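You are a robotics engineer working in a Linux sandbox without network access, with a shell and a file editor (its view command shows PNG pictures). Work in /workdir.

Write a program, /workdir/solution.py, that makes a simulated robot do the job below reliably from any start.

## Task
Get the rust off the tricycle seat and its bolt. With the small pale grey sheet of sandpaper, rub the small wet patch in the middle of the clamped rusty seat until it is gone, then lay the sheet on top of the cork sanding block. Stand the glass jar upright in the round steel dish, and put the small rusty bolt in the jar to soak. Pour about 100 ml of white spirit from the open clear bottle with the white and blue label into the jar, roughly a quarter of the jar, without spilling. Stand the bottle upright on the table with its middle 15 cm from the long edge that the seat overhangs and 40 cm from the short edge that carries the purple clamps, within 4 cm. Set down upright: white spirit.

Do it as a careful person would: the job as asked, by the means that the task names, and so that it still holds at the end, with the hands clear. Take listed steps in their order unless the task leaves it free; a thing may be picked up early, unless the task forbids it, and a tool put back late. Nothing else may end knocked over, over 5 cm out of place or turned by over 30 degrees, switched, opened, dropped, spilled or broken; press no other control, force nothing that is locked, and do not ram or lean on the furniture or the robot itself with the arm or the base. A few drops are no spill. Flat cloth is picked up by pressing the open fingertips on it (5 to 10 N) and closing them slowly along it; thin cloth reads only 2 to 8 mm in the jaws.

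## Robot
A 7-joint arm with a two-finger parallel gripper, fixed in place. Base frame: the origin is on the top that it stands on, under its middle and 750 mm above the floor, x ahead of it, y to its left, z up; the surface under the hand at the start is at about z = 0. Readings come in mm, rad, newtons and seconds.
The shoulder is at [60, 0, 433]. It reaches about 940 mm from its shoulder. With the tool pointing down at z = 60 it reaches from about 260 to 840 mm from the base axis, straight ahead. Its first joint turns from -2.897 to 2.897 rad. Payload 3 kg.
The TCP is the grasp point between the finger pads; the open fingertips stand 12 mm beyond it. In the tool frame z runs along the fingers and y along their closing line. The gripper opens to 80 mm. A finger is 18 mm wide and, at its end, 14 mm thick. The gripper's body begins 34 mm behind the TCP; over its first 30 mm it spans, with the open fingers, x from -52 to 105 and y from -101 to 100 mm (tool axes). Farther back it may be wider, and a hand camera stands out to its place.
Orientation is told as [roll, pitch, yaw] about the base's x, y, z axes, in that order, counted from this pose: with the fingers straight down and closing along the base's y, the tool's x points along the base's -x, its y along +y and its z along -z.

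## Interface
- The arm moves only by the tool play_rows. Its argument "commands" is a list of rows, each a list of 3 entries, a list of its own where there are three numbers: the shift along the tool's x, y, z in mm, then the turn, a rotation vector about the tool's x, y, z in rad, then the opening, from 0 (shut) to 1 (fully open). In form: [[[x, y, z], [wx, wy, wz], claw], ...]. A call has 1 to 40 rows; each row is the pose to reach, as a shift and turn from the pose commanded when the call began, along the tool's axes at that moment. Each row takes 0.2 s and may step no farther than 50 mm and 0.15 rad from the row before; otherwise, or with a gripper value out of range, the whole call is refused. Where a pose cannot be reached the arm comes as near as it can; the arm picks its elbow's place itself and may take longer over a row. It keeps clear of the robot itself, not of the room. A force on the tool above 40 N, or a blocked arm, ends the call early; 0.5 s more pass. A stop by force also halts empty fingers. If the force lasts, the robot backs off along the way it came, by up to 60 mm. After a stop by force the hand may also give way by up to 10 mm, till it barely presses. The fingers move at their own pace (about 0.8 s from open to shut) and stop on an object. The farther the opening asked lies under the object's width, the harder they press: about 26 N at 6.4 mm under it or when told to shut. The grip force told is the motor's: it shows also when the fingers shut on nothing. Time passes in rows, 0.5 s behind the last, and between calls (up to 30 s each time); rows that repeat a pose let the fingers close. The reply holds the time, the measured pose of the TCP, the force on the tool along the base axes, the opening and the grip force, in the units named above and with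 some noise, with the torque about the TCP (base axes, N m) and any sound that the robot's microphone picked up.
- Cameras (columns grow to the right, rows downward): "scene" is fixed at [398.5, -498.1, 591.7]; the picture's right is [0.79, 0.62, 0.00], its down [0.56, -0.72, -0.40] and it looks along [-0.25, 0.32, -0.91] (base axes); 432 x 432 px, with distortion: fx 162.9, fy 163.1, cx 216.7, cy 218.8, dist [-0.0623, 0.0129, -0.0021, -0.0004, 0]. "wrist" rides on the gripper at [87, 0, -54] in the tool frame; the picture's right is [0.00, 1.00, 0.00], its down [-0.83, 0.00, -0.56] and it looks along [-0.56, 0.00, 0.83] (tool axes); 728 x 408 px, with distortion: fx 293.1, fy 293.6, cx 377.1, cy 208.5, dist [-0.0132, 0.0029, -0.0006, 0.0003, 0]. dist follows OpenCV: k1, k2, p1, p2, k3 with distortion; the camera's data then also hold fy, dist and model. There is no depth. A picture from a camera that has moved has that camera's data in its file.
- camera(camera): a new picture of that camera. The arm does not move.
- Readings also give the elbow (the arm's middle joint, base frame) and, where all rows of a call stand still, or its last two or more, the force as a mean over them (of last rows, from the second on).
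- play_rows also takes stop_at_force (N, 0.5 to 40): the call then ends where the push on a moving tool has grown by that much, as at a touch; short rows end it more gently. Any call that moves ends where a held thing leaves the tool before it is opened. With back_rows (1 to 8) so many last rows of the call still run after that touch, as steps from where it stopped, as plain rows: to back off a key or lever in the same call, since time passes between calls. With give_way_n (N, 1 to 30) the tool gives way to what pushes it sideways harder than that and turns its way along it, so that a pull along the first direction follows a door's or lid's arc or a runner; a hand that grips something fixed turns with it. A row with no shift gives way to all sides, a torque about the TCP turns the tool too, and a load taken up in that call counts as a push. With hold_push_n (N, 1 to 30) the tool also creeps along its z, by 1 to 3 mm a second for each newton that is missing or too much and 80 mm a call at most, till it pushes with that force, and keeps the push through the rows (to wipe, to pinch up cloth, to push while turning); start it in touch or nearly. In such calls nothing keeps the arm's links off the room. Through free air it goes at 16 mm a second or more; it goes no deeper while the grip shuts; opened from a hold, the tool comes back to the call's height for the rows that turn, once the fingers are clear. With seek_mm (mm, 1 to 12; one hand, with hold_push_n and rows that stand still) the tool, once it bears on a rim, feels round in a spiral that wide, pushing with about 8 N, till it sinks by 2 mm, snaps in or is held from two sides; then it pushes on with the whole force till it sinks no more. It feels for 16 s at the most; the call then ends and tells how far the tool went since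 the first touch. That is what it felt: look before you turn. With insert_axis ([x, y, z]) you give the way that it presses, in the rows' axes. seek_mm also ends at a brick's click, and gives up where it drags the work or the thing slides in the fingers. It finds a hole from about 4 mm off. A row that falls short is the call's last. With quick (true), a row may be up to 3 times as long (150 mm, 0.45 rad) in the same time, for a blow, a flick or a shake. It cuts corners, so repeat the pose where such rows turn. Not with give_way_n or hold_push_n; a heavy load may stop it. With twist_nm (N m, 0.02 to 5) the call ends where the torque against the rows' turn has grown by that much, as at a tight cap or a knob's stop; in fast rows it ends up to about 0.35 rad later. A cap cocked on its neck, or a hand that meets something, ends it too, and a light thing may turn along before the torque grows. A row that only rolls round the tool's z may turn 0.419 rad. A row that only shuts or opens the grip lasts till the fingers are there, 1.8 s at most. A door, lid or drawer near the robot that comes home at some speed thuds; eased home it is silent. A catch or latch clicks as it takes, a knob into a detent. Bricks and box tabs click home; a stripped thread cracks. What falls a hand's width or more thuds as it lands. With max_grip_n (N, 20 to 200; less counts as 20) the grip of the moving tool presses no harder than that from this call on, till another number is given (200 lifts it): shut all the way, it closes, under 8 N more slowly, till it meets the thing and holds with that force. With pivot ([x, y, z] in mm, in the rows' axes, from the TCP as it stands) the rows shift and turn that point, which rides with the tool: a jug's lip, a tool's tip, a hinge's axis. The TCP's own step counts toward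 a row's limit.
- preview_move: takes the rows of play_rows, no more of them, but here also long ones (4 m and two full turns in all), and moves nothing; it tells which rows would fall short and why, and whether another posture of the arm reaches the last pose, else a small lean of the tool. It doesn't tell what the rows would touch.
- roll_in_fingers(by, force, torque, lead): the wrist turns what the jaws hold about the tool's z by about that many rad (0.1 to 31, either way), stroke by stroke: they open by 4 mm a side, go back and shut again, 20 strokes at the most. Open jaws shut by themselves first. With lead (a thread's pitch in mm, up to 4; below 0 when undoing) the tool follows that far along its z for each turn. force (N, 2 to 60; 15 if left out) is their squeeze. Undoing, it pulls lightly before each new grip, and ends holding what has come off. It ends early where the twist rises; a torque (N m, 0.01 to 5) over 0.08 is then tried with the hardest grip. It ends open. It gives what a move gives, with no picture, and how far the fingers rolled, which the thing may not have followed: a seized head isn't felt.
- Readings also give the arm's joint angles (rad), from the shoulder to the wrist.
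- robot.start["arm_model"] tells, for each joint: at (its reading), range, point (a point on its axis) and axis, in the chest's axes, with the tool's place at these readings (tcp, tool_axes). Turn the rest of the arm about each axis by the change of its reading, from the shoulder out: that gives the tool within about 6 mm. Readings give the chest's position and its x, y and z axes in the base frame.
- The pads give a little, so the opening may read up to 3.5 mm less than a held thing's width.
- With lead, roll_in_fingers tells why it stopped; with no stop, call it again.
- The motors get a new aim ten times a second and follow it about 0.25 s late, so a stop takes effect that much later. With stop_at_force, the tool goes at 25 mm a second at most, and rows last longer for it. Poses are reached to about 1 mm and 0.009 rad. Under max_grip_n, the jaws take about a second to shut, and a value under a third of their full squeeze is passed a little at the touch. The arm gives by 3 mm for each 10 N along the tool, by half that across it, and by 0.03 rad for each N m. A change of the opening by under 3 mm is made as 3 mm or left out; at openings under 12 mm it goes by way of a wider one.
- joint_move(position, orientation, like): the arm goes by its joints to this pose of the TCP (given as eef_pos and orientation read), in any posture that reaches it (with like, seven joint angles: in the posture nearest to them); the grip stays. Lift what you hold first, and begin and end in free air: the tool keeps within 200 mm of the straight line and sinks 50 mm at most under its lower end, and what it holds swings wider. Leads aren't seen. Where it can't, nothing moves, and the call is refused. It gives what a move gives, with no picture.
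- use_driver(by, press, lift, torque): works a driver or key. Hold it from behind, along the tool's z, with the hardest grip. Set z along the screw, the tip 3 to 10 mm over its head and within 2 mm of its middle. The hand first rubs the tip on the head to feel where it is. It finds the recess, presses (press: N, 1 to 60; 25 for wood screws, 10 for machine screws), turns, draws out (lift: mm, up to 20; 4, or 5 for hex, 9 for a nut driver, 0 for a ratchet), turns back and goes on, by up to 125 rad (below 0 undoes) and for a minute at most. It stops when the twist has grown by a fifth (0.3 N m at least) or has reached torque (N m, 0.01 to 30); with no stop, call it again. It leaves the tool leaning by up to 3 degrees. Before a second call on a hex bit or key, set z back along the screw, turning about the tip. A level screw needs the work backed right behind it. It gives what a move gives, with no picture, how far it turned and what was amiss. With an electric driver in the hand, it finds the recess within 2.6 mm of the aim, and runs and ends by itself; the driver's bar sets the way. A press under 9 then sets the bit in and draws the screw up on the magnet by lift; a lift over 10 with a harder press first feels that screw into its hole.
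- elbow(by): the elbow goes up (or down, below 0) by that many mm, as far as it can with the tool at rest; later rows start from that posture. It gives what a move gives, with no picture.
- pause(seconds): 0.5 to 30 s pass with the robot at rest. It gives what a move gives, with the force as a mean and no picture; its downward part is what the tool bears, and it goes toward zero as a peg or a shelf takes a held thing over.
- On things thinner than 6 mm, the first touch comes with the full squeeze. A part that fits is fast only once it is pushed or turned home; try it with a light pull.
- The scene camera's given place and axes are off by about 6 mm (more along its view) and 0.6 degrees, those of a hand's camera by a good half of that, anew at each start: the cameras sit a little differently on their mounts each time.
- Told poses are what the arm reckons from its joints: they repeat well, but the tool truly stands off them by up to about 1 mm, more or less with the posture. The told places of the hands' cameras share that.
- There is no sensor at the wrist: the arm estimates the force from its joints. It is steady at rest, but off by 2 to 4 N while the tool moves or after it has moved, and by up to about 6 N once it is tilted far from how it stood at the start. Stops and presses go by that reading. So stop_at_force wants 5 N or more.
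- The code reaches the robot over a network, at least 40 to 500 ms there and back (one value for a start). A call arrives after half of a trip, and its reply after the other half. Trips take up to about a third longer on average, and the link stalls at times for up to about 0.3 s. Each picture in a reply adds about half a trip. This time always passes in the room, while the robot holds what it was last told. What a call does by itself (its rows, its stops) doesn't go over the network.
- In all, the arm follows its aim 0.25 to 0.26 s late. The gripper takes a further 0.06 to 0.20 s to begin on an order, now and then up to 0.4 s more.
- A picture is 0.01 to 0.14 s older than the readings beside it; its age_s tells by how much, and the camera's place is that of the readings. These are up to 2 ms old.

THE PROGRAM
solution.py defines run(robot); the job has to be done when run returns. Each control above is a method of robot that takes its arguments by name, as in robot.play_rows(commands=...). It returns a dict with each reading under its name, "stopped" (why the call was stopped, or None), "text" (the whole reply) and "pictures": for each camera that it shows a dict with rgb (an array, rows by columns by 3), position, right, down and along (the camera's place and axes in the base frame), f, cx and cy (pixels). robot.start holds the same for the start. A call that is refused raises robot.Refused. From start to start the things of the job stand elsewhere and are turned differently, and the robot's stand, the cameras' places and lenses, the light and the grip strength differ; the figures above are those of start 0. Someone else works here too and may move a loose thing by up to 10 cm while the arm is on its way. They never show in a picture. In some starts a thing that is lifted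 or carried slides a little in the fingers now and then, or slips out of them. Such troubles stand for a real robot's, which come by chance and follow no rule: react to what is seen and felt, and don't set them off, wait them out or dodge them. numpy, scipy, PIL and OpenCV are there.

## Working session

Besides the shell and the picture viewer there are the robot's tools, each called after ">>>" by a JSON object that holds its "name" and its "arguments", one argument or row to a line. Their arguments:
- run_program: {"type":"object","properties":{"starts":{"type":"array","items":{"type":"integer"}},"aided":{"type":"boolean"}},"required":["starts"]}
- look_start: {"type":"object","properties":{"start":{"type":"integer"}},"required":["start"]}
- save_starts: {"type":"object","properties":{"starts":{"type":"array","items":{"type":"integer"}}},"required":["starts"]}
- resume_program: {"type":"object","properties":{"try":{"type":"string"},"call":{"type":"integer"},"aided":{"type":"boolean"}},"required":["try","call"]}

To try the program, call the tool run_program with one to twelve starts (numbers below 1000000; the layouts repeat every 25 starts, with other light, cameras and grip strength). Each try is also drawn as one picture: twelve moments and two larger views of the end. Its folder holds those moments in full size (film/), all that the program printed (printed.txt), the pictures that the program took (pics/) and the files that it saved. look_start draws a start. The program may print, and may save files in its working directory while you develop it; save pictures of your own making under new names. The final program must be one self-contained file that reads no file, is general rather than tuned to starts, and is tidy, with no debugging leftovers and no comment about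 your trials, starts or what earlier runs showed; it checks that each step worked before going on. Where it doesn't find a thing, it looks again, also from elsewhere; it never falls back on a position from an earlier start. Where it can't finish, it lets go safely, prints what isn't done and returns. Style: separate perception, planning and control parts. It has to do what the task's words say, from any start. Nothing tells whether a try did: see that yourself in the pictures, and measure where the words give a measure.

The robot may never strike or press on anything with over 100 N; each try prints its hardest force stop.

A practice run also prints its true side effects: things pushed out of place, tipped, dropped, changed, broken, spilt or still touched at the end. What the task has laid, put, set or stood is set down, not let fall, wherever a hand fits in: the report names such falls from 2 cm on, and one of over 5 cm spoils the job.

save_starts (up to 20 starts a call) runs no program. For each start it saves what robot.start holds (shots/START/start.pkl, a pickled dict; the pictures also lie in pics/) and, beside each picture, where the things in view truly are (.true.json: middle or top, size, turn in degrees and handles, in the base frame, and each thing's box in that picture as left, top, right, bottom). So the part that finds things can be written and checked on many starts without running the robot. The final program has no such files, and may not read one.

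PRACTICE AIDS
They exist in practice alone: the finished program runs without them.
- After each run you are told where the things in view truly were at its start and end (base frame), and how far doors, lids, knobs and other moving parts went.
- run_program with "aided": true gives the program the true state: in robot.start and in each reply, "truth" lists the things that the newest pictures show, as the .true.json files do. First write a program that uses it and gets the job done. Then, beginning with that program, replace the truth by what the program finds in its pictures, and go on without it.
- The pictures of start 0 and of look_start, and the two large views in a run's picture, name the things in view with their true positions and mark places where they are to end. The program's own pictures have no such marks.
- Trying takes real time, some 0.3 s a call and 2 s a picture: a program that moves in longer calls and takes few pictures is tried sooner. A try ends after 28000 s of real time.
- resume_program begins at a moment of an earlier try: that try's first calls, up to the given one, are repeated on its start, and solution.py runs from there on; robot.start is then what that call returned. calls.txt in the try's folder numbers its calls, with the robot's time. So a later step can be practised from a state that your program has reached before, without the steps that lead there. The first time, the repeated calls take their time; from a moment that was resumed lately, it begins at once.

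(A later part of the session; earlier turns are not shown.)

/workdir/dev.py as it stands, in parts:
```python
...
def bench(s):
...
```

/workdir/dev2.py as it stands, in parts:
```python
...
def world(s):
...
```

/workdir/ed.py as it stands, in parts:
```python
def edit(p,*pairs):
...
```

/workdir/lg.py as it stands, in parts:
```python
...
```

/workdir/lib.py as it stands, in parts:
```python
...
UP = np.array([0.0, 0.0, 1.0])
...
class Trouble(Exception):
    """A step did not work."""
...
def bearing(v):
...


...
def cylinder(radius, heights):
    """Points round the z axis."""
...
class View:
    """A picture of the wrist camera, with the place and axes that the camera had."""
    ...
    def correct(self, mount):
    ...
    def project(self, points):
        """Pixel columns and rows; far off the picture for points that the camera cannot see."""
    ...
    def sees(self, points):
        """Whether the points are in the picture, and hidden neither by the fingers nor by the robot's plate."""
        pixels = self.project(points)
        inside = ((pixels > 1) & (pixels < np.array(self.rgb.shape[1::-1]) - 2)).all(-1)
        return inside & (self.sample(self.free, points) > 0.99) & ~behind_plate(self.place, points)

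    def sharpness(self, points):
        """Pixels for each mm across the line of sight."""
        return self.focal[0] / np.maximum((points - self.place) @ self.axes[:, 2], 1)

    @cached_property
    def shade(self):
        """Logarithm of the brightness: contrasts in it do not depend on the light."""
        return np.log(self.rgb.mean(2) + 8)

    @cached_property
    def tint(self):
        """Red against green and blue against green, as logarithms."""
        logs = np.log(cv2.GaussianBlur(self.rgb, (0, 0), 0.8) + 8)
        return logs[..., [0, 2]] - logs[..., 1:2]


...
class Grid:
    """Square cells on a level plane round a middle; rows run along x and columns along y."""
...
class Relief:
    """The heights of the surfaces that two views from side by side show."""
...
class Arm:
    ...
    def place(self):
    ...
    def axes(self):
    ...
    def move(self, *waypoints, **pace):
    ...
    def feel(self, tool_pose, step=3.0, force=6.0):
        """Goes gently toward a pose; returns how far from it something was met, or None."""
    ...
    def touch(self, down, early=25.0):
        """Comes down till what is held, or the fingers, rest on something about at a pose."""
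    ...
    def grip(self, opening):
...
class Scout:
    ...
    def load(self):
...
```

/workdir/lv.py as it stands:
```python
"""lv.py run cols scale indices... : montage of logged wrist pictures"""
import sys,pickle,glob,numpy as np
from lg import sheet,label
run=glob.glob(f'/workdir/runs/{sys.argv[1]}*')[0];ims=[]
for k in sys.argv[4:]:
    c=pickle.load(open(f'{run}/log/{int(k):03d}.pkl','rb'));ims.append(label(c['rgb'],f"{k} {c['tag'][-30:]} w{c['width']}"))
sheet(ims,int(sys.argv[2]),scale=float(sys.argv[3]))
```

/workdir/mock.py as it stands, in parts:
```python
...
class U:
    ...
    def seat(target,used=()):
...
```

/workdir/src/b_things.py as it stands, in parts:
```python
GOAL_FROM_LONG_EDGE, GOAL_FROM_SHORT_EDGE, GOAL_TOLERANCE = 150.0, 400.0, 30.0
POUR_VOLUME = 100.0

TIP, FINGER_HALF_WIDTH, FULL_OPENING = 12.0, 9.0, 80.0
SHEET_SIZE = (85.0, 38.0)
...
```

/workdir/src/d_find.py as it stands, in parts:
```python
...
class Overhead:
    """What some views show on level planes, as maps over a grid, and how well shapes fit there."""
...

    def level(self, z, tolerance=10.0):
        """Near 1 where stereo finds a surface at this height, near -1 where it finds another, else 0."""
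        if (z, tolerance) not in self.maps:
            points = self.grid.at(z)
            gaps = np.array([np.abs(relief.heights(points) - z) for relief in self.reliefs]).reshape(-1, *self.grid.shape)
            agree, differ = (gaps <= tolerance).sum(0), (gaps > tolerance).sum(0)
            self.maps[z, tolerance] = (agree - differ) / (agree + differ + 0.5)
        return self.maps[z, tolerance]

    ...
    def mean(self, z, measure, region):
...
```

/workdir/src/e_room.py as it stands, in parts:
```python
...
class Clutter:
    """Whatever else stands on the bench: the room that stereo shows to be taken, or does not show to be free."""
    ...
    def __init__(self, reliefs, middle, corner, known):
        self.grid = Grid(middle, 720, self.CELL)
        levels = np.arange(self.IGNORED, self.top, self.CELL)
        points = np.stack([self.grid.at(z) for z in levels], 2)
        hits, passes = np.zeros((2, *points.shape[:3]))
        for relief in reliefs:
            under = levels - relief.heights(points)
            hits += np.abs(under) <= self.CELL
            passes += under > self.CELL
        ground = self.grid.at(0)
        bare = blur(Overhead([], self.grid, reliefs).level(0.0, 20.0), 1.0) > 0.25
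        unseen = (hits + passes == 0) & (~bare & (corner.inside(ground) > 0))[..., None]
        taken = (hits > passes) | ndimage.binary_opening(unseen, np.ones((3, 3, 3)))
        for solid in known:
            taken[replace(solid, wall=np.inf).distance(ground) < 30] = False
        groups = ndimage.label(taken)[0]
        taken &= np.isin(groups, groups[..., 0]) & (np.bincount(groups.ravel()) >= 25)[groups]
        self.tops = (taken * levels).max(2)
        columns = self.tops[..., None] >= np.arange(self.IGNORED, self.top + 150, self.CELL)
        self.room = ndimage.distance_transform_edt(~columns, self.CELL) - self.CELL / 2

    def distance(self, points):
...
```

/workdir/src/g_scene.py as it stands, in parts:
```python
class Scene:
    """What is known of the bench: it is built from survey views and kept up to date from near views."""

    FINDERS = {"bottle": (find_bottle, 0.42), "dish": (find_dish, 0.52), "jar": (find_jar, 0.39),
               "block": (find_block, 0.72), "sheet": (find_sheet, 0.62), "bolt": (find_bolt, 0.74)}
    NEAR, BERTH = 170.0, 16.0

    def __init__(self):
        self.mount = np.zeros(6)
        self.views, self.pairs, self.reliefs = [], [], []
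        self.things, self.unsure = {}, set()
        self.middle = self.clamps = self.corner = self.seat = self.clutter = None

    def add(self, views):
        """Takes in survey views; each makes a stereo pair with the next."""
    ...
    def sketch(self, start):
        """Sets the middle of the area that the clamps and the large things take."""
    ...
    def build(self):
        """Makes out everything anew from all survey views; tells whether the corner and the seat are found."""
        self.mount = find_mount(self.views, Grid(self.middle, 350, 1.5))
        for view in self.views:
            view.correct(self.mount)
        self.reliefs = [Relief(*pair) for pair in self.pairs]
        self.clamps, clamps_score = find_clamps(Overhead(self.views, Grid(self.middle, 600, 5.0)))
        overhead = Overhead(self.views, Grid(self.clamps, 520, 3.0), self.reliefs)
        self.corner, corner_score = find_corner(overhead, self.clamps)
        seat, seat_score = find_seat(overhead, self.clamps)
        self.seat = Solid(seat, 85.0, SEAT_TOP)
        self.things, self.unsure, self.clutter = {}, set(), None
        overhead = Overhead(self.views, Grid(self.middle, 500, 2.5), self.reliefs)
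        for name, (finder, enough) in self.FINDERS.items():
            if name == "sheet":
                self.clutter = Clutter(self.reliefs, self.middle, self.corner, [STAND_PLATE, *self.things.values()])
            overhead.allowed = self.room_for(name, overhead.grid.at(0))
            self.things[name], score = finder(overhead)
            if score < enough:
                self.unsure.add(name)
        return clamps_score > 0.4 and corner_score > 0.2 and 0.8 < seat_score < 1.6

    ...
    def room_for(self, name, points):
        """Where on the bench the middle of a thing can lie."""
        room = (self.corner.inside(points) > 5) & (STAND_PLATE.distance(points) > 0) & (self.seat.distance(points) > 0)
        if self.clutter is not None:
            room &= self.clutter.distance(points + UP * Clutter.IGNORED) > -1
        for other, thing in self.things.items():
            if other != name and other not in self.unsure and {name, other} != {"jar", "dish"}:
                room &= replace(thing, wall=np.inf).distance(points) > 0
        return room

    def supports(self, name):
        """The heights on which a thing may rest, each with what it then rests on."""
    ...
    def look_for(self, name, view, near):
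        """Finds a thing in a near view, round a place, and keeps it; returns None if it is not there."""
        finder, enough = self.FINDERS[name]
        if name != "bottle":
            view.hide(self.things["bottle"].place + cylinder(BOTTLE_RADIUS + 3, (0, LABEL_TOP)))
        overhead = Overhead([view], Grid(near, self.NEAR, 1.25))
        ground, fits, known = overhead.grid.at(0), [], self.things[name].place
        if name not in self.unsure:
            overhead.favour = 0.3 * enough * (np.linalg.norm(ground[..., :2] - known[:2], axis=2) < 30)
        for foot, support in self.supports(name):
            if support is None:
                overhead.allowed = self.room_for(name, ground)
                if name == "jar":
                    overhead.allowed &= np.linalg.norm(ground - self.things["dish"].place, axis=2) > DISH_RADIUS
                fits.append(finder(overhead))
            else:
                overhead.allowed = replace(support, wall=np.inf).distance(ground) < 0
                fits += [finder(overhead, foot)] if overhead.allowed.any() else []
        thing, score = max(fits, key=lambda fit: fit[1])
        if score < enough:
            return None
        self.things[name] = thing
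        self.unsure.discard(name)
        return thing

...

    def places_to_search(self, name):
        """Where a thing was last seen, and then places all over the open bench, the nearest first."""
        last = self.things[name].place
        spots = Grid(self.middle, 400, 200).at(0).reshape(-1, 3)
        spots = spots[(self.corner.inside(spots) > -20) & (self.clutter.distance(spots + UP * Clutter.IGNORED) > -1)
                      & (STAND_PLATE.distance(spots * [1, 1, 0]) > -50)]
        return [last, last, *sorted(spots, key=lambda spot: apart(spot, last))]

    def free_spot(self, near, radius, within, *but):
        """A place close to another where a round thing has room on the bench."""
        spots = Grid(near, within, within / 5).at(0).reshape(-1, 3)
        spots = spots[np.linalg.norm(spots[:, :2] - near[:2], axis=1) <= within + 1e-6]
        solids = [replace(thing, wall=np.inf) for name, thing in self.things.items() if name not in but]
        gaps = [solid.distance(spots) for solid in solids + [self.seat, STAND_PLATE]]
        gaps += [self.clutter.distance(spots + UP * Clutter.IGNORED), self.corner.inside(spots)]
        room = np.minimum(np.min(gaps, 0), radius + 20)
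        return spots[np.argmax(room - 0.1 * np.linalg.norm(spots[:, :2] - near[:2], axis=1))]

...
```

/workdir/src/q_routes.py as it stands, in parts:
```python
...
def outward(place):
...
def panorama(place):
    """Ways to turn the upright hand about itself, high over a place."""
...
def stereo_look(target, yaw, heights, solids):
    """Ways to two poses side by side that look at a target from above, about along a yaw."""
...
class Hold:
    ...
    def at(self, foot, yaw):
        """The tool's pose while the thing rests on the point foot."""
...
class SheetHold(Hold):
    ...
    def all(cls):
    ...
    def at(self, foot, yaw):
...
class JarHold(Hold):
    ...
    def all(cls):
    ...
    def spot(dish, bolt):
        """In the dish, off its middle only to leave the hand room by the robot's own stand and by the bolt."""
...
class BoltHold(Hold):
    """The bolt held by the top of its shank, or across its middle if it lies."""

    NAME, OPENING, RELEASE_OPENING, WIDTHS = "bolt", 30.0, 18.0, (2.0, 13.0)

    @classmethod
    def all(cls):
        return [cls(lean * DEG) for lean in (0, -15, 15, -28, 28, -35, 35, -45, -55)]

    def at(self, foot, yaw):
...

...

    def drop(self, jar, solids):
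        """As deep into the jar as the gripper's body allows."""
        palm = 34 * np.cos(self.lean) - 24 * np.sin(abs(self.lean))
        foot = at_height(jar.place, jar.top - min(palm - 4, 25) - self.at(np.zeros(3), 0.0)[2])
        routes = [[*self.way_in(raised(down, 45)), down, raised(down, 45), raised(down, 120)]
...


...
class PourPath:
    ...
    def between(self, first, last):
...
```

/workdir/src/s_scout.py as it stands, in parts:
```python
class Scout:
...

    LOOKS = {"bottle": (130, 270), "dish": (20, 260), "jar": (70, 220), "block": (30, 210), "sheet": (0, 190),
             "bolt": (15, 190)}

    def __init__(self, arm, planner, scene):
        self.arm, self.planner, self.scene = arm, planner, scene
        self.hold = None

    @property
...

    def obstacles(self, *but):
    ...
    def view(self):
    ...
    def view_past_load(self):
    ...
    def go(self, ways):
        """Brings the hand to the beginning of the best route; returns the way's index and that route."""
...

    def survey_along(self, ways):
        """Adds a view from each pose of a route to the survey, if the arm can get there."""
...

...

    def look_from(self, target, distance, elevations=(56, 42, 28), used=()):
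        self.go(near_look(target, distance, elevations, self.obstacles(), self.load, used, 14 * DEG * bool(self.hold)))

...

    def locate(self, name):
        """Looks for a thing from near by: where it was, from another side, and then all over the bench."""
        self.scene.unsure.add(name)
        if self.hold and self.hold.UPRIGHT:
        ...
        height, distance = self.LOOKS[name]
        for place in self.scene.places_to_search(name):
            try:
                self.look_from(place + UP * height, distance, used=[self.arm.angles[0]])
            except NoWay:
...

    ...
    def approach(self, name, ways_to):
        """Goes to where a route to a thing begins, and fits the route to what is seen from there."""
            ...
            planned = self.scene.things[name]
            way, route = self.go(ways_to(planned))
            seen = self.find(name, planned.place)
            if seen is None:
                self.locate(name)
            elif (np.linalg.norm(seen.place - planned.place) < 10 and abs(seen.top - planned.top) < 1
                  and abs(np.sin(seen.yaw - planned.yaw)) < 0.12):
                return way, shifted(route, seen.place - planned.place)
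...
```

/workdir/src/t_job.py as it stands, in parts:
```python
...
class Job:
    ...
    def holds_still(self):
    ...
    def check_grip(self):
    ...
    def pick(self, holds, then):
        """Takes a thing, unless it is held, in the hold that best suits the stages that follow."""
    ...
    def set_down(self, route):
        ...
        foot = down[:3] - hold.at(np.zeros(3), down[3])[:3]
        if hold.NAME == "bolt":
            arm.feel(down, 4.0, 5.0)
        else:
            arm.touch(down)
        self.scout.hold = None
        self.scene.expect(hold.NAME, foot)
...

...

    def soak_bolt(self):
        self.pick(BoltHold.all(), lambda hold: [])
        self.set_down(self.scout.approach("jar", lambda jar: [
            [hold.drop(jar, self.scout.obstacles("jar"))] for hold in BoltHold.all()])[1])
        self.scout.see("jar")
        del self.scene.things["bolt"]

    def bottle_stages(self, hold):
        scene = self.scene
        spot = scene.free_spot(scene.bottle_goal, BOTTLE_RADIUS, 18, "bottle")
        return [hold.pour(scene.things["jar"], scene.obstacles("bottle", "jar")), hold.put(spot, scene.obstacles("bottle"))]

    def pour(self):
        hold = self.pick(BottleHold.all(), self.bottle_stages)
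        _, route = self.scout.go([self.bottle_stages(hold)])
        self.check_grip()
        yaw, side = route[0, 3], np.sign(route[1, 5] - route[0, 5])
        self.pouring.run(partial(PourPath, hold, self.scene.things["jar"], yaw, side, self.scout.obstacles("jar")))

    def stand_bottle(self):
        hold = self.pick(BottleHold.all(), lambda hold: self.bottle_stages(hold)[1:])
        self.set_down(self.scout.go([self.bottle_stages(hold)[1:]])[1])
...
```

View /workdir/v/a.png

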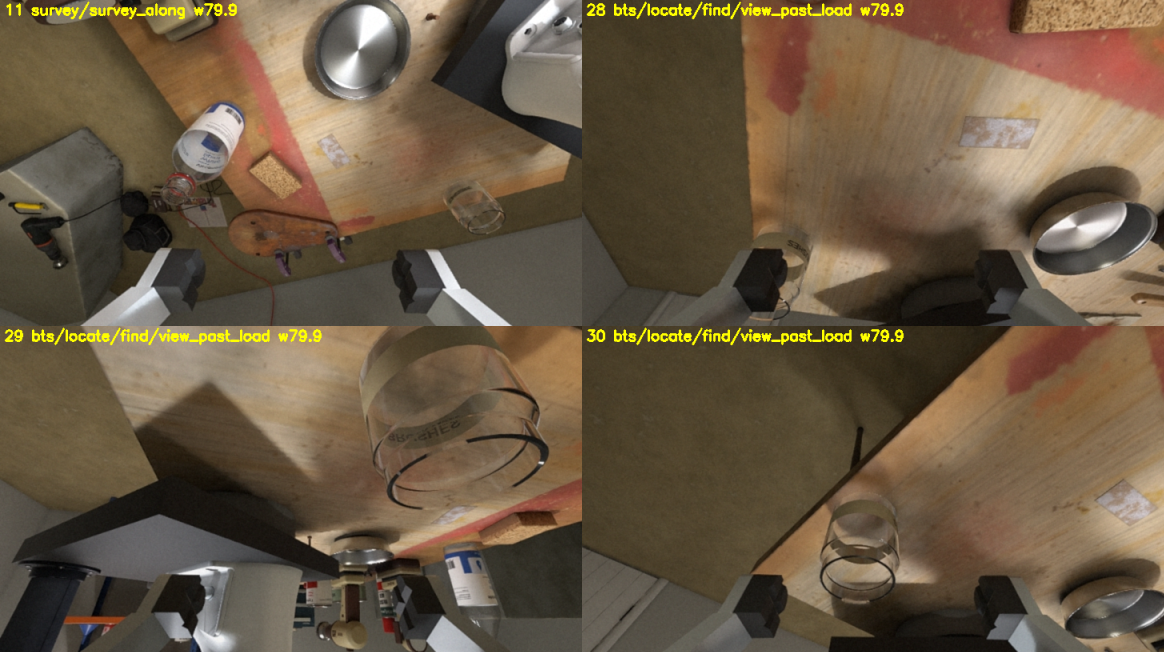

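```bash
cd /workdir; export OMP_NUM_THREADS=1 OPENBLAS_NUM_THREADS=1; cat nw.py; cat mock.py; cat cl.py; sed -n 1,58p src/e_room.py
```

```text
"""nw.py file.pkl [stage] : why a choose() failed"""
from mock import *
np.set_printoptions(precision=2,suppress=True,linewidth=220)
def name(s): return type(s).__name__ if not isinstance(s,Solid) else f"r{s.radius:.0f}top{s.top:.0f}"
def worst(P,q,route,stage):
    out=(9,);q=q[None].copy()
    for leg in range(len(route)-1):
        n=int(np.ceil(max(np.linalg.norm((route[leg+1]-route[leg])[:3])/25,np.abs(route[leg+1]-route[leg])[3:].max()/0.15,1)))
        st=replace(stage,load=stage.load_after) if stage.load_after is not None and leg>=stage.release>0 else stage
        for k in range(1,n+1):
            p=route[leg]+(route[leg+1]-route[leg])*k/n;q,m=P.kin.solve(q,p[:3],axes_of(p),3);r=P.rate(q,st)[0] if m[0]<3 else -1-m[0]/100
            if r<out[0]:
                cl={name(s):P.clearance(q,replace(st,solids=[s]))[0] for s in st.solids};cl['base']=P.clearance(q,replace(st,solids=[]))[0]-1e-6;w=min(cl,key=cl.get)
                out=(round(r,2),f"leg{leg} {k}/{n} miss {m[0]:.0f} ease {P.kin.ease(q)[0]:.2f} clear {cl[w]:.0f} {w}",q[0].round(2).tolist())
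            if m[0]>3: return out,q[0]
    return out,q[0]
if __name__=='__main__':
    P,here,q,ways=pickle.load(open(sys.argv[1],'rb'));d=int(sys.argv[2]) if len(sys.argv)>2 else 0
    print('here',here,q,'rate',P.rate(q[None],ways[0][d].on_the_way))
    for w,stages in enumerate(ways[:int(sys.argv[3]) if len(sys.argv)>3 else 9]):
        st=stages[d];idx,qs=P.kin.postures(st.routes[:,0])
        if not len(idx): print(w,'no postures');continue
        _,m=P.work_through(qs,st.routes[idx][:,[0,0]],st.routes[idx],st);m[P.rate(qs,st.on_the_way)<=0]=-np.inf
        print(f"way {w} lean {st.routes[0,0,4]/DEG:.0f} feasible routes",sorted(set(idx[m>-9].tolist())),'best',m.max().round(2))
        if m.max()<-9:
            res=sorted([(worst(P,qs[k],st.routes[idx[k]][[0,*range(st.routes.shape[1])]],replace(st,release=st.release+1))[0],idx[k]) for k in np.argsort(-P.rate(qs,st))[:30]],reverse=True)[:2]
            for r in res: print('    ',r[1],*r[0])
        elif d==0:
            res=[]
            for i in set(idx[m>-9].tolist()):
                for h in st.heights:
                    for lw in (0,1):
                        t=P.swing(here,st.routes[i][0],max(h,min(here[2],st.routes[i][0][2])),lw);r=st.routes[i]+t[-1]-st.routes[i][0]
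                        a,qq=worst(P,q,t,st.on_the_way);b=worst(P,qq,r,st)[0];res.append((min(a,b),'transit' if a<b else 'route',i,h,lw))
            for r in sorted(res,reverse=True)[:3]: print('    ',*r[1:],*r[0])
"""Offline run of the job's control and planning: perfect arm, no perception. usage: mock.py run_or_start ..."""
import sys,os,time,pickle,glob
import lib
from lib import *
from dev2 import world,sheet_of
from multiprocessing import Pool
class Refused(Exception): pass
class Fake:
    Refused=Refused
    def __init__(s,S):
        s.start=pickle.load(open(f'/workdir/shots/{S%25}/start.pkl','rb'));s.kin=Kinematics(s.start);s.q=np.array(s.start['joint angles'])[None];s.w=80;s.t=0;s.job=None
        s.p=np.array(s.start['eef_pos']);s.R=Rotation.from_euler('xyz',s.start['orientation']).as_matrix()@TOOL_DOWN;s.jumps=0;s.ease=9
    def read(s,stopped=None):
        with warnings.catch_warnings(action='ignore'): o=Rotation.from_matrix(s.R@TOOL_DOWN).as_euler('xyz')
        return {'eef_pos':s.p,'orientation':o,'joint angles':s.q[0],'gripper_width':s.w,'stopped':stopped,'clock':s.t,'grip_force':26}
    def play_rows(s,commands,stop_at_force=None,**k):
        assert len(commands)<=40
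        p,R=s.p,s.R;last=(np.zeros(3),Rotation.identity())
        for sh,tu,cl in commands:
            r=Rotation.from_rotvec(tu)
            if np.linalg.norm(sh-last[0])>50 or (last[1].inv()*r).magnitude()>0.15 or not 0<=cl<=1: raise Refused('row')
            last=(np.array(sh),r);s.p,s.R=p+R@sh,R@r.as_matrix();s.q,miss=s.kin.solve(s.q,s.p,s.R,8);s.t+=0.2;s.ease=min(s.ease,s.kin.ease(s.q)[0])
            if miss[0]>5: print('   short',miss)
            s.w=cl*80 if cl>0 else (70 if s.R[2,0]>0.9 or s.w==70 else 4)
        s.t+=0.5
        if stop_at_force==5.0: s.p=s.p+UP*8;return s.read('touch')
        return s.read()
    def joint_move(s,position,orientation,like):
        s.p=np.array(position);s.R=Rotation.from_euler('xyz',orientation).as_matrix()@TOOL_DOWN;s.q=np.array(like)[None];s.t+=4;s.jumps+=1;return s.read()
    def elbow(s,by):
        z0=s.kin.forward(s.q)[2][0,3,2]
        for _ in range(60):
            tcp,tool,pts,ax=s.kin.forward(s.q);J=np.concatenate([np.cross(ax,tcp[:,None]-pts)/300,ax],2)[0];n=np.linalg.svd(J.T)[2][-1]
            qs,m=s.kin.solve(s.q+np.array([n,-n])*0.05,s.p,s.R,4);z=s.kin.forward(qs)[2][:,3,2]*np.sign(by)-1e3*(m>1);k=z.argmax()
            if z[k]<=pts[0,3,2]*np.sign(by) or abs(pts[0,3,2]-z0)>abs(by): break
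            s.q=qs[k][None]
        return s.read()
    def pause(s,seconds): s.t+=seconds;return s.read()
class U:
    top=300
    def __init__(s,fx): s.fx=fx
    def distance(s,p): return np.min([f.distance(p) for f in s.fx[1:]],0)
def one(arg):
    S=int(arg.split('start')[-1]);robot=Fake(S);job=Job(robot);sc=job.scene;W,yaw,th,fx=world(S);out=[]
    if 'start' in arg:
        st=pickle.load(open(f'runs/{arg}/before_rub_patch.pkl','rb'));vars(sc).update(st['scene']);job.arm.angles=st['angles'];robot.p=st['pose'][:3];robot.R=axes_of(st['pose']);robot.q=st['joints'][None];job.arm.reading=robot.read()
    else:
        hid={2:(-284,-117),5:(-448,-189),7:(-487,-87),19:(-470,-197),21:(-432,-169),22:(-486,-61)}
        sc.things=dict(th,sheet=replace(sheet_of(W,yaw),place=W(-440,0,0)));sc.things.setdefault('bolt',Solid(W(*hid.get(S,(-500,-60)),0) if S else np.array([69.,-160,0]),6,29.))
        sc.seat=Solid(W(-622,240,16),85,16);sc.clutter=U(fx);sc.corner=Corner(W(-720,270,0),heading(yaw),heading(yaw-np.pi/2));sc.middle=W(-440,0,0)
    job.scout.view=lambda:None;job.scout.find=lambda n,p:sc.things[n]
    job.line_up=lambda h,g:g
    def seat(target,used=()):
        job.scout.look_from(target,165,(22,27,34,45))
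    exec(open('mock_hooks.py').read(),dict(globals(),**locals()))
    ch=job.scout.planner.choose;se=job.scout.planner.search;lack=[]
    def search(st,stages): r=se(st,stages);lack.append(len(stages)-r[0]);return r
    job.scout.planner.search=search
    def choose(*a):
        lack.clear();pickle.dump((Planner(robot.kin),*a),open(f'v/last{S}.pkl','wb'));w,p=ch(*a)
        if min(lack): pickle.dump((Planner(robot.kin),*a),open(f'v/lack{S}.pkl','wb'))
        out.append(f"{'?'*min(lack)}{w or ''}{'j' if p.entry is not None else ''}{'!' if p.mark<0.25 else '.'}");return w,p
    job.scout.planner.choose=choose
    t=time.time()
    for words,step in job.steps[1:]:
        out.append(' '+step.__name__[:5]+':')
        try: step()
        except (Trouble,Refused) as e: out.append(f'FAIL({e})');break
        if step.__name__=='pour': out.append(f"lip{job.pouring.lay_path().heights[-3]:.0f}")
    return f"{arg} {time.time()-t:.0f}s sim{robot.t:.0f} ease{robot.ease:.2f}"+''.join(out)
if __name__=='__main__':
    with Pool(2) as p:
        for o in p.imap(one,sys.argv[1:]): print(o,flush=True)
"""cl.py runs... : clutter tops with things, base frame (x up, y left)"""
import sys,pickle,glob
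from lib import *
from lg import sheet,label
ims=[]
for r in sys.argv[1:]:
  for run in sorted(glob.glob(f'/workdir/runs/{r}')):
    sc=pickle.load(open(run+'/before_rub_patch.pkl','rb'))['scene'];c=sc['clutter'];g=Grid(sc['middle'],520,2.5);P=g.at(0)
    t=c.tops[c.grid.index(P)];im=cv2.applyColorMap((t*0.85).astype(np.uint8),cv2.COLORMAP_JET)[...,::-1].copy();im[t==0]=60;im[(t==0)&(sc['corner'].inside(P)<0)]=20
    for s in [*sc['things'].values(),sc['seat'],STAND_PLATE]: im[np.abs(replace(s,wall=np.inf).distance(P-UP*99))<1.5]=255
    ims.append(label(im[::-1,::-1],run.split('/')[-1],0.5))
sheet(ims,min(len(ims),4),scale=1 if len(ims)<4 else 0.8)
@dataclass
class Corner:
    """The bench's corner by the seat; length and width point along its edges, into the top."""
    place: np.ndarray
    length: np.ndarray
    width: np.ndarray

    def spot(self, from_long_edge, from_short_edge):
        return self.place + self.width * from_long_edge + self.length * from_short_edge

    def inside(self, points):
        """The distance from the nearer of the two edges; negative beyond them."""
        return np.minimum((points - self.place) @ self.length, (points - self.place) @ self.width)


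def find_clamps(overhead):
    share = overhead.mean(CLAMP_TOP - 10, purple, overhead.distances(10.0) < 0)
    place, score = overhead.grid.best(share)
    near = (np.linalg.norm(overhead.grid.xy - place[:2], axis=2) < 220) & (share > 0.4 * score)
    if not near.any():
        return place, 0.0
    cells = overhead.grid.xy[near]
    return at_height((cells.min(0) + cells.max(0)) / 2, 0), score


def find_corner(overhead, clamps):
    """Two square lines next to the clamps, with the top on one side of them and depth on the other."""
    edges, top = overhead.fused(0.0, edge_directions)[0], overhead.level(0.0, 60.0)
    offsets, bins = overhead.grid.at(0) - clamps, np.arange(-330.5, 331)

    def profile(values, yaw, cells):
        sums = np.histogram(offsets[cells] @ heading(yaw), bins, weights=values[cells])[0]
        return ndimage.gaussian_filter1d(sums, overhead.grid.cell) * overhead.grid.cell ** 2

    def lines(yaw, cells):
        return profile((edges * np.exp(-2j * yaw)).real, yaw, cells)

    def edge(inward, onward, farthest):
        along = offsets @ heading(onward)
        strip = (along > 100) & (along < 500)
        step = ndimage.correlate1d(profile(top, inward, strip), np.r_[-np.ones(60), np.ones(60)] / 120)
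        score = np.sqrt(lines(inward, strip).clip(0) * step.clip(0)) / 400 * (np.abs(bins[1:]) < farthest)
        return score.max(), heading(inward) * (bins[score.argmax()] + 0.5)

    def fit(length, width):
        (short, start), (long, side) = edge(length, width, 50), edge(width, length, 260)
        return Corner(clamps + start + side, heading(length), heading(width)), min(short, long) + 0.2 * max(short, long)

    strong = np.abs(edges) > 0.4
    square = max(around(720)[:180], key=lambda yaw: lines(yaw, strong).max() + lines(yaw + np.pi / 2, strong).max())
    return max((fit(yaw, yaw + hand * np.pi / 2) for yaw in square + around(4) for hand in (1, -1)), key=lambda f: f[1])


def find_seat(overhead, clamps):
    """The middle of the raised plate next to the clamps; the score is its share of a seat's area."""
    grid = overhead.grid
    raised_cells = blur(overhead.level(SEAT_TOP, 8.0) - overhead.level(0.0, 8.0), 8 / grid.cell) > 0.05
    raised_cells &= np.linalg.norm(grid.xy - clamps[:2], axis=2) < 260
```

```bash
cd /workdir; export OMP_NUM_THREADS=1 OPENBLAS_NUM_THREADS=1; python nw.py runs/041_start12/noway.pkl 2>&1 | head -30; python cl.py '041*'
```

```text
here [613.6  208.5   81.     1.57   0.59   0.  ] [-0.04  0.8   0.35  1.98  0.92  0.42 -2.24] rate [1.]
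way 0 lean 0 feasible routes [] best -inf
     0 -1.72 leg3 3/3 miss 0 ease 1.16 clear -23 Clutter [0.79, 0.75, 0.76, 2.69, -1.82, 0.5, -1.44]
     0 -1.72 leg3 3/3 miss 0 ease 1.08 clear -23 Clutter [0.5, 0.99, 0.95, 2.71, -1.88, 0.79, -1.55]
way 1 lean 20 feasible routes [] best -inf
     0 -1.95 leg3 3/3 miss 0 ease 1.42 clear -26 Clutter [0.47, 1.11, 1.01, 2.61, -1.39, 0.97, -1.92]
     0 -1.95 leg3 3/3 miss 0 ease 0.87 clear -26 Clutter [1.27, 0.53, 0.47, 2.71, -0.53, 0.34, -2.44]
way 2 lean -20 feasible routes [] best -inf
     1 -0.53 leg3 3/3 miss 0 ease 1.42 clear -5 Clutter [0.47, 1.11, 1.01, 2.61, -1.38, 0.97, 1.22]
     1 -0.53 leg3 3/3 miss 0 ease 0.87 clear -5 Clutter [1.26, 0.53, 0.48, 2.71, -0.54, 0.35, 0.72]
way 3 lean -35 feasible routes [] best -inf
     1 -0.53 leg3 3/3 miss 0 ease 1.81 clear -5 Clutter [0.53, 1.18, 1.02, 2.47, -1.09, 1.15, 1.04]
     1 -0.53 leg3 3/3 miss 0 ease 1.68 clear -5 Clutter [0.96, 0.74, 0.72, 2.53, -0.57, 0.76, 0.7]
way 4 lean 0 feasible routes [] best -inf
     0 -1.6 leg0 1/1 miss 0 ease 0.83 clear -21 Clutter [0.39, 0.9, 1.1, 2.79, -1.74, 0.79, -1.18]
     0 -1.6 leg0 1/1 miss 0 ease 0.55 clear -21 Clutter [1.12, 0.41, 0.53, 2.77, -1.53, 0.2, -1.12]
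way 5 lean 0 feasible routes [] best -inf
     0 -1.51 leg0 1/1 miss 0 ease 0.83 clear -20 Clutter [0.39, 0.9, 1.1, 2.79, -1.74, 0.79, -2.05]
     0 -1.51 leg0 1/1 miss 0 ease 0.55 clear -20 Clutter [1.12, 0.41, 0.53, 2.77, -1.53, 0.2, -2.0]
way 6 lean -50 feasible routes [] best -inf
     1 -0.53 leg3 3/3 miss 0 ease 2.29 clear -5 Clutter [1.12, 0.79, 0.62, 2.35, -0.29, 1.03, 0.5]
     1 -0.53 leg3 3/3 miss 0 ease 1.56 clear -5 Clutter [0.62, 1.26, 0.99, 2.29, -0.85, 1.35, 0.92]
way 7 lean 20 feasible routes [] best -inf
     0 -0.53 leg3 3/3 miss 0 ease 1.32 clear -5 Clutter [0.37, 1.14, 0.98, 2.64, -1.44, 0.86, -1.55]
     0 -0.53 leg3 3/3 miss 0 ease 0.54 clear -5 Clutter [1.23, 0.53, 0.48, 2.77, -0.26, 0.2, -2.3]
way 8 lean 20 feasible routes [] best -inf
     0 -2.67 leg0 1/1 miss 0 ease 1.54 clear -37 Clutter [0.54, 1.05, 1.15, 2.57, -1.28, 1.12, -2.3]
     0 -2.67 leg0 1/1 miss 0 ease 1.37 clear -37 Clutter [0.91, 0.59, 0.87, 2.63, -0.87, 0.69, -2.53]
```

View /workdir/v/a.png

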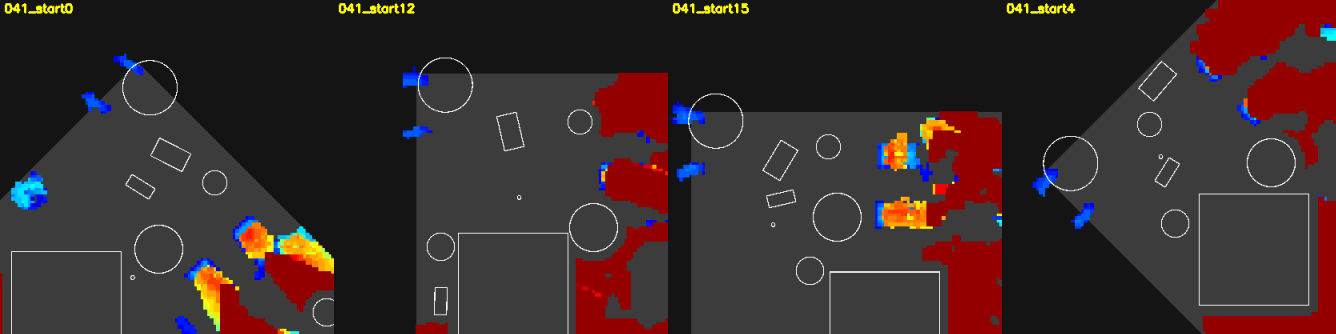

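```bash
cd /workdir; export OMP_NUM_THREADS=1 OPENBLAS_NUM_THREADS=1; sed -n 1,40p dev2.py | cut -c1-260; python - <<'E'
from lib import *
from dev2 import world
import json
for t in json.load(open('shots/0/pics/000_scene.true.json'))['things']:
    if 'table' in t['name'] or 'bench' in t['name']: print(t)
for S in range(25):
    W,yaw,th,fx=world(S);B=Rotation.from_rotvec(UP*yaw).as_matrix();b=lambda p:((np.asarray(p)[:3]-W(0,0,0))@B)[:2].round().astype(int).tolist()
    print(S,'base',b(np.zeros(3)),round(np.degrees(yaw)),*[f"{k[:3]}{b(v.place)}".replace(' ','') for k,v in th.items()])
E
```

```text
import sys,os;sys.path.insert(0,'/workdir')
from lib import *
np.set_printoptions(precision=2,suppress=True,linewidth=200)
import pickle
def world(s):
    cwd=os.getcwd();os.chdir('/workdir')
    import tab2;th=tab2.truth(s%25);o,R,yaw,a=tab2.frame(th);os.chdir(cwd)
    yaw*=DEG;B=Rotation.from_rotvec(UP*yaw).as_matrix();o=at_height(o,0)
    W=lambda *p:o+B@np.array(p,float)
    g=lambda n:at_height(th[n]['centre'],0)
    things=dict(jar=Solid(g('glass jar'),43,100),dish=Solid(g('steel parts dish'),75,42,wall=5),bottle=Solid(g('white spirit bottle'),38,243),
      block=Solid(g('sanding block'),0,30,(55,31),th['sanding block']['yaw']*DEG))
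    if 'rusty bolt' in th: things['bolt']=Solid(g('rusty bolt'),6,29)
    fixed=[Solid(W(-617,265,0),90,16),Solid(W(-720,90,0),0,58,(40,15),yaw),Solid(W(-720,250,0),0,58,(40,15),yaw),Solid(W(-25,-50,0),0,240,(100,45),yaw),Solid(W(-40,135,0),0,265,(100,45),yaw),Solid(W(100,100,0),0,250,(100,200),yaw)]
    return W,yaw,things,fixed
def say(a,tag=''):
    r=a.reading
    extra={k:v for k,v in r.items() if k not in ('stopped','text','clock','eef_pos','orientation','force','moment','gripper_width','grip_force','joint angles','elbow',"joints allow a turn about the tool's z of",'chest position','chest axes','truth','pictures',
    print(tag,'t',r['clock'],r['eef_pos'],'F',r['force'],'M',r['moment'],'w',r['gripper_width'],r['grip_force'],(r['stopped'] or '')[:60],{k:v for k,v in extra.items() if not k.startswith('stop')} or '')
def kin_of(s): return Kinematics(pickle.load(open(f'/workdir/shots/{s}/start.pkl','rb')))

def jar_spot(dish):
    spots=[dish+heading(a)*r for r in (0,6,12,17) for a in around(12)]
    return max(spots,key=lambda p:min(STAND_PLATE.distance(p),JAR_RADIUS+20)+0.3*min(apart(p,ARM_TRUNK.place),260)-0.2*apart(p,dish))+UP*14
def sheet_of(W,yaw): return Solid(W(-440,0,1),0,1,(42,19),yaw+13*DEG)
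{'name': 'work table', 'top': [42.0, -495.0, 0.0], 'size': [1000.0, 480.0], 'yaw': -135.0}
0 base [-320, -380] -135 jar[-666,-257] dis[-258,-98] bot[-284,175] blo[-443,140]
1 base [-170, -380] -135 jar[-534,-221] dis[-318,-176] bot[-324,141] blo[-450,106] bol[-335,61]
2 base [30, -380] -90 jar[-591,-232] dis[-343,-248] bot[-282,92] blo[-435,124]
3 base [-470, -380] -45 jar[-630,-105] dis[-260,-202] bot[-270,186] blo[-450,206] bol[-420,-38]
4 base [-370, -380] -45 jar[-535,-131] dis[-189,-209] bot[-374,144] blo[-260,225] bol[-420,49]
5 base [-270, -380] -135 jar[-643,-29] dis[-278,-131] bot[-320,116] blo[-463,115]
6 base [-570, -380] -45 jar[-627,-21] dis[-317,-158] bot[-253,127] blo[-442,192] bol[-485,-51]
7 base [-570, -380] -45 jar[-668,-28] dis[-311,-218] bot[-240,100] blo[-300,225]
8 base [-170, -380] -90 jar[-490,-217] dis[-316,-169] bot[-338,-22] blo[-457,149] bol[-430,58]
9 base [-220, -380] -135 jar[-649,-250] dis[-297,-110] bot[-243,76] blo[-464,95] bol[-456,-66]
10 base [-570, -380] -90 jar[-570,-26] dis[-315,-211] bot[-236,6] blo[-428,206] bol[-488,81]
11 base [-220, -380] -135 jar[-543,-111] dis[-314,-147] bot[-205,191] blo[-433,180] bol[-333,-23]
12 base [-370, -380] -90 jar[-645,-273] dis[-167,-212] bot[-207,118] blo[-426,90] bol[-399,-118]
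13 base [-170, -380] -135 jar[-603,-185] dis[-411,-243] bot[-267,228] blo[-419,222] bol[-500,-135]
14 base [-270, -380] -135 jar[-596,-308] dis[-267,-144] bot[-288,81] blo[-444,211] bol[-440,-54]
15 base [-70, -380] -90 jar[-351,-227] dis[-266,-61] bot[-294,160] blo[-443,120]
16 base [-170, -380] -90 jar[-652,-187] dis[-453,-190] bot[-282,199] blo[-446,203] bol[-484,58]
17 base [-320, -380] -135 jar[-535,-91] dis[-269,-123] bot[-279,131] blo[-453,140] bol[-380,42]
18 base [-170, -380] -90 jar[-600,-113] dis[-339,-193] bot[-280,153] blo[-429,228] bol[-378,-57]
19 base [-170, -380] -90 jar[-470,-274] dis[-273,-68] bot[-243,130] blo[-429,121]
20 base [-270, -380] -135 jar[-646,-223] dis[-306,-147] bot[-253,221] blo[-418,105] bol[-478,-119]
21 base [-570, -380] -45 jar[-428,-95] dis[-198,-246] bot[-215,182] blo[-443,122]
22 base [-170, -380] -90 jar[-591,-246] dis[-420,-183] bot[-242,211] blo[-461,218]
23 base [-270, -380] -135 jar[-516,-108] dis[-316,-140] bot[-229,35] blo[-409,180] bol[-496,-15]
24 base [-220, -380] -180 jar[-670,-288] dis[-270,-31] bot[-278,154] blo[-424,124]
```

```bash
cd /workdir; export OMP_NUM_THREADS=1 OPENBLAS_NUM_THREADS=1; python - <<'E'
import pickle,glob,numpy as np
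from lib import *
sc=pickle.load(open('runs/041_start12/before_rub_patch.pkl','rb'))['scene'];p=sc['things']['sheet'].place[None];print(p)
for f in sorted(glob.glob('/workdir/runs/041_start12/log/*.pkl')):
    c=pickle.load(open(f,'rb'));v=View(c,c['tcp'],c['axes'],c['width'])
    if v.sees(p).any(): print(f[-7:],v.project(p).round(),round(np.linalg.norm(v.place-p)))
E
python lv.py 041_start12 3 0.62 0 1 2 3 4 5 6 7 8
```

```text
[[-61.6 273.9   0. ]]
004.pkl [[640. 120.]] 654
005.pkl [[512. 242.]] 688
006.pkl [[384. 277.]] 701
007.pkl [[252. 249.]] 690
```

View /workdir/v/a.png

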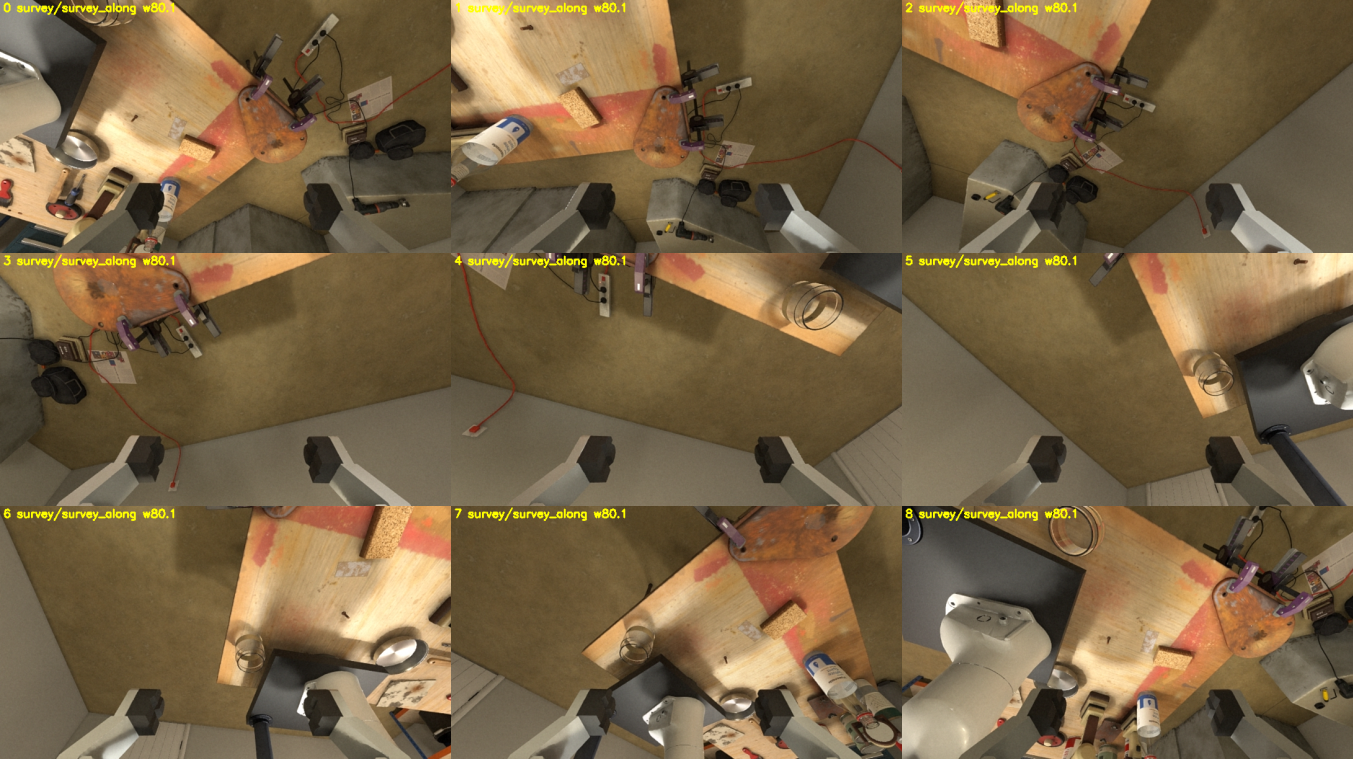

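```bash
cd /workdir; export OMP_NUM_THREADS=1 OPENBLAS_NUM_THREADS=1; python - <<'E'
import pickle,glob,numpy as np
from lib import *
from dev2 import world
W,yaw,th,fx=world(12);B=Rotation.from_rotvec(UP*yaw).as_matrix();b=lambda p:((np.asarray(p)[:3]-W(0,0,0))@B).round()
c=pickle.load(open('runs/041_start12/log/006.pkl','rb'));v=View(c,c['tcp'],c['axes'],c['width']);v.correct(c['mount'])
for px in [(218/0.62,(682-506)/0.62)]:
    r=v.axes@np.r_[(np.array(px)-v.centre)/v.focal,1];print(b(v.place-r*v.place[2]/r[2]))
E
cat ed.py; cat mock_hooks.py; grep -n "bolt" runs/034_start18/printed.txt | head -3; python - <<'E'
import pickle
c=pickle.load(open('/workdir/runs/034_start18/log/'+sorted(__import__('os').listdir('/workdir/runs/034_start18/log'))[-1],'rb'))
print([t for t in c['truth'] or [] if 'bolt' in t['name'] or 'jar' in t['name']])
E
```

```text
[-714. -478.    0.]
def edit(p,*pairs):
    import os;p='src/'+p if os.path.exists('src/'+p) else p
    s=open(p).read()
    for a,b in pairs:
        assert s.count(a)>=1,(p,a)
        s=s.replace(a,b)
    open(p,'w').write(s)
def between(p,a,b,new):
    p='src/'+p;s=open(p).read();i=s.index(a);j=s.index(b,i+1) if b else len(s)
    open(p,'w').write(s[:i]+new+s[j:])
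job.inspect_seat=seat
def gauge(tilts,least,most):
    for t in tilts: job.pouring.tip(t)
    return (140. if job.pouring.full is None else 42.),1
job.pouring.gauge=gauge

class FakePatch:
    place=W(-619,239,16)
    def rest(s,v): return 0,s.place
def find_patch(): seat(W(-630,235,16));return FakePatch()
job.find_patch=find_patch
[{'name': 'glass jar', 'centre': [204.0, 171.0, 64.0], 'size': [86.0, 86.0, 100.0], 'yaw': 66.0, 'tilt': 0, 'foot_top_z': [14.0, 114.0]}]
```

```bash
cd /workdir; export OMP_NUM_THREADS=1 OPENBLAS_NUM_THREADS=1; python - <<'E'
from ed import *
edit('b_things.py',("POUR_VOLUME = 100.0\n","POUR_VOLUME = 100.0\n\nBENCH_WIDTH = 750.0"))
edit('e_room.py',('''        """The distance from the nearer of the two edges; negative beyond them."""
        return np.minimum((points - self.place) @ self.length, (points - self.place) @ self.width)
''','''        """The distance from the nearest of the long edges and the short one; negative beyond them."""
        along, across = (points - self.place) @ self.length, (points - self.place) @ self.width
        return np.min([along, across, BENCH_WIDTH - across], 0)
'''),
('''        self.tops = (taken * levels).max(2)
        columns = self.tops[..., None] >= np.arange(self.IGNORED, self.top + 150, self.CELL)
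        self.room = ndimage.distance_transform_edt(~columns, self.CELL) - self.CELL / 2
''','''        self.raise_to((taken * levels).max(2))

    def raise_to(self, tops):
        columns = tops[..., None] >= np.arange(self.IGNORED, self.top + 150, self.CELL)
        self.tops, self.room = tops, ndimage.distance_transform_edt(~columns, self.CELL) - self.CELL / 2

    def covers(self, points):
        return self.distance(points * [1, 1, 0] + UP * self.IGNORED) < -1

    def give_up(self, thing):
        """Frees the place of a thing that was taken for clutter."""
        near = replace(thing, wall=np.inf).distance(self.grid.at(0)) < 30
        self.raise_to(np.where(near, 0, self.tops))
'''))
edit('d_find.py',('''    def level(self, z, tolerance=10.0):''','''    @cached_property
    def detail(self):
        """The most pixels for each mm that a view has of the bench's top."""
        ground = self.grid.at(0)
        return np.max([view.sees(ground) * view.sharpness(ground) for view in self.views], 0)

    def level(self, z, tolerance=10.0):'''))
edit('g_scene.py',("    NEAR, BERTH = 170.0, 16.0\n","    FLAT = {\"block\", \"sheet\", \"bolt\"}\n    NEAR, BERTH, LEAST_DETAIL = 170.0, 16.0, 0.5\n"),
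("            overhead.allowed = self.room_for(name, overhead.grid.at(0))\n            self.things","            overhead.allowed = self.room_for(name, overhead.grid.at(0)) & (overhead.detail > self.LEAST_DETAIL)\n            self.things"),
('''        if self.clutter is not None:
            room &= self.clutter.distance(points + UP * Clutter.IGNORED) > -1
''','''        if self.clutter is not None and name in self.FLAT:
            room &= ~self.clutter.covers(points)
'''),
('''        self.things[name] = thing
        self.unsure.discard(name)
''','''        if self.clutter.covers(thing.place + cylinder(thing.radius, [0])).mean() > 0.5:
            self.clutter.give_up(thing)
        self.things[name] = thing
        self.unsure.discard(name)
'''))
between('g_scene.py','    def places_to_search','    def free_spot','''    def guesses(self, name, pairs):
        """The likeliest places of a thing: on what it may rest on, and by some new stereo pairs of views."""
        yield from (support.place for _, support in self.supports(name)[1:])
        if pairs:
            overhead = Overhead(sum(pairs, []), Grid(self.middle, 500, 2.5), [Relief(*pair) for pair in pairs])
            overhead.allowed = self.room_for(name, overhead.grid.at(0)) & (overhead.detail > self.LEAST_DETAIL)
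            for _ in range(5):
                place = self.FINDERS[name][0](overhead)[0].place
                overhead.allowed &= np.linalg.norm(overhead.grid.xy - place[:2], axis=2) > 80
                yield place

''')
between('s_scout.py','    def survey_along','    def look_from','''    def views_along(self, ways):
        """A view from each pose of a route, if the arm can get there."""
        try:
            _, route = self.go(ways)
        except NoWay:
            return []
        views = [self.view_past_load()]
        for tool_pose in route[1:]:
            self.arm.move(tool_pose)
            views.append(self.view_past_load())
        return views

    def tour(self, turn=0.0):
        """Stereo pairs of views of the seat and all over the bench next to it."""
        scene, pairs = self.scene, []
        for target, lowest in [(scene.seat.place, 280), *((scene.corner.spot(*spot), z) for *spot, z in self.TOUR)]:
            yaw, heights = bearing(target - scene.middle) + turn, np.arange(lowest, 401, 60)
            pairs.append(self.views_along(stereo_look(target, yaw, heights, self.obstacles())))
        return [pair for pair in pairs if pair]

    def survey(self):
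        scene = self.scene
        scene.add(self.views_along(panorama(self.arm.place)))
        scene.sketch(self.arm.place)
        for turn in np.array([-60, 60, 180]) * DEG:
            scene.add(self.views_along(stereo_look(scene.middle, outward(scene.middle) + turn, [400], [])))
        scene.build()
        for turn in np.array([0, 60, -60]) * DEG:
            for pair in self.tour(turn):
                scene.add(pair)
            if scene.build():
                return
        raise Trouble("the seat and the bench's edges are not to be made out")

''')
edit('s_scout.py',('''"bolt": (15, 190)}
''','''"bolt": (15, 190)}
    # From the long edge, from the short edge, and the least height to look from.
    TOUR = [(140, 370, 280), (140, 620, 400), (400, 620, 400), (470, 380, 280), (470, 130, 280)]
'''),
('''    def locate(self, name):
        """Looks for a thing from near by: where it was, from another side, and then all over the bench."""
''','''    def places_to_search(self, name):
        """Where a thing was last seen, to be looked at from two sides, and then what a new tour suggests."""
        yield from [self.scene.things[name].place] * 2
        yield from self.scene.guesses(name, self.tour())

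    def locate(self, name):
        """Looks for a thing from near by till it is found."""
'''),("in self.scene.places_to_search(name)","in self.places_to_search(name)"),
("self.look_from(place + UP * height,","self.look_from(place + UP * height,"),
('''            way, route = self.go(ways_to(planned))
''','''            try:
                way, route = self.go(ways_to(planned))
            except NoWay:
                self.scene.unsure.add(name)
                raise
'''))
edit('q_routes.py',("min(palm - 4, 25)","min(palm - 4, 22)"),('''"bolt", 30.0, 18.0, (2.0, 13.0)
''','''"bolt", 30.0, 18.0, (2.0, 13.0)
    DROP_OPENING = 13.0
'''))
between('t_job.py','    def soak_bolt','    def bottle_stages','''    def soak_bolt(self):
        """The fingers open only a little in the jar's neck, and shut again to feel that the bolt has left."""
        arm = self.arm
        self.pick(BoltHold.all(), lambda hold: [])
        _, (_, near, down, *away) = self.scout.approach("jar", lambda jar: [
            [hold.drop(jar, self.scout.obstacles("jar"))] for hold in BoltHold.all()])
        arm.move(near, step=15)
        self.check_grip()
        if (arm.feel(down, 4.0, 5.0) or 0) > 15:
            raise Trouble("the bolt does not go into the jar's mouth")
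        arm.grip(BoltHold.DROP_OPENING)
        arm.grip(0.0)
        if self.holds_still():
            raise Trouble("the bolt has not left the fingers")
        self.scout.hold = None
        del self.scene.things["bolt"]
        self.scene.unsure.discard("bolt")
        arm.move(away[0], step=12)
        arm.move(away[1], step=25)

''')
edit('t_job.py',('''        if hold.NAME == "bolt":
            arm.feel(down, 4.0, 5.0)
        else:
            arm.touch(down)
''','''        arm.touch(down)
'''))
E
grep -n "def pour(self):" -A8 src/t_job.py
```

```text
302:    def pour(self):
303-        hold = self.pick(BottleHold.all(), self.bottle_stages)
304-        _, route = self.scout.go([self.bottle_stages(hold)])
305-        self.check_grip()
306-        yaw, side = route[0, 3], np.sign(route[1, 5] - route[0, 5])
307-        self.pouring.run(partial(PourPath, hold, self.scene.things["jar"], yaw, side, self.scout.obstacles("jar")))
308-
309-    def stand_bottle(self):
310-        hold = self.pick(BottleHold.all(), lambda hold: self.bottle_stages(hold)[1:])
```

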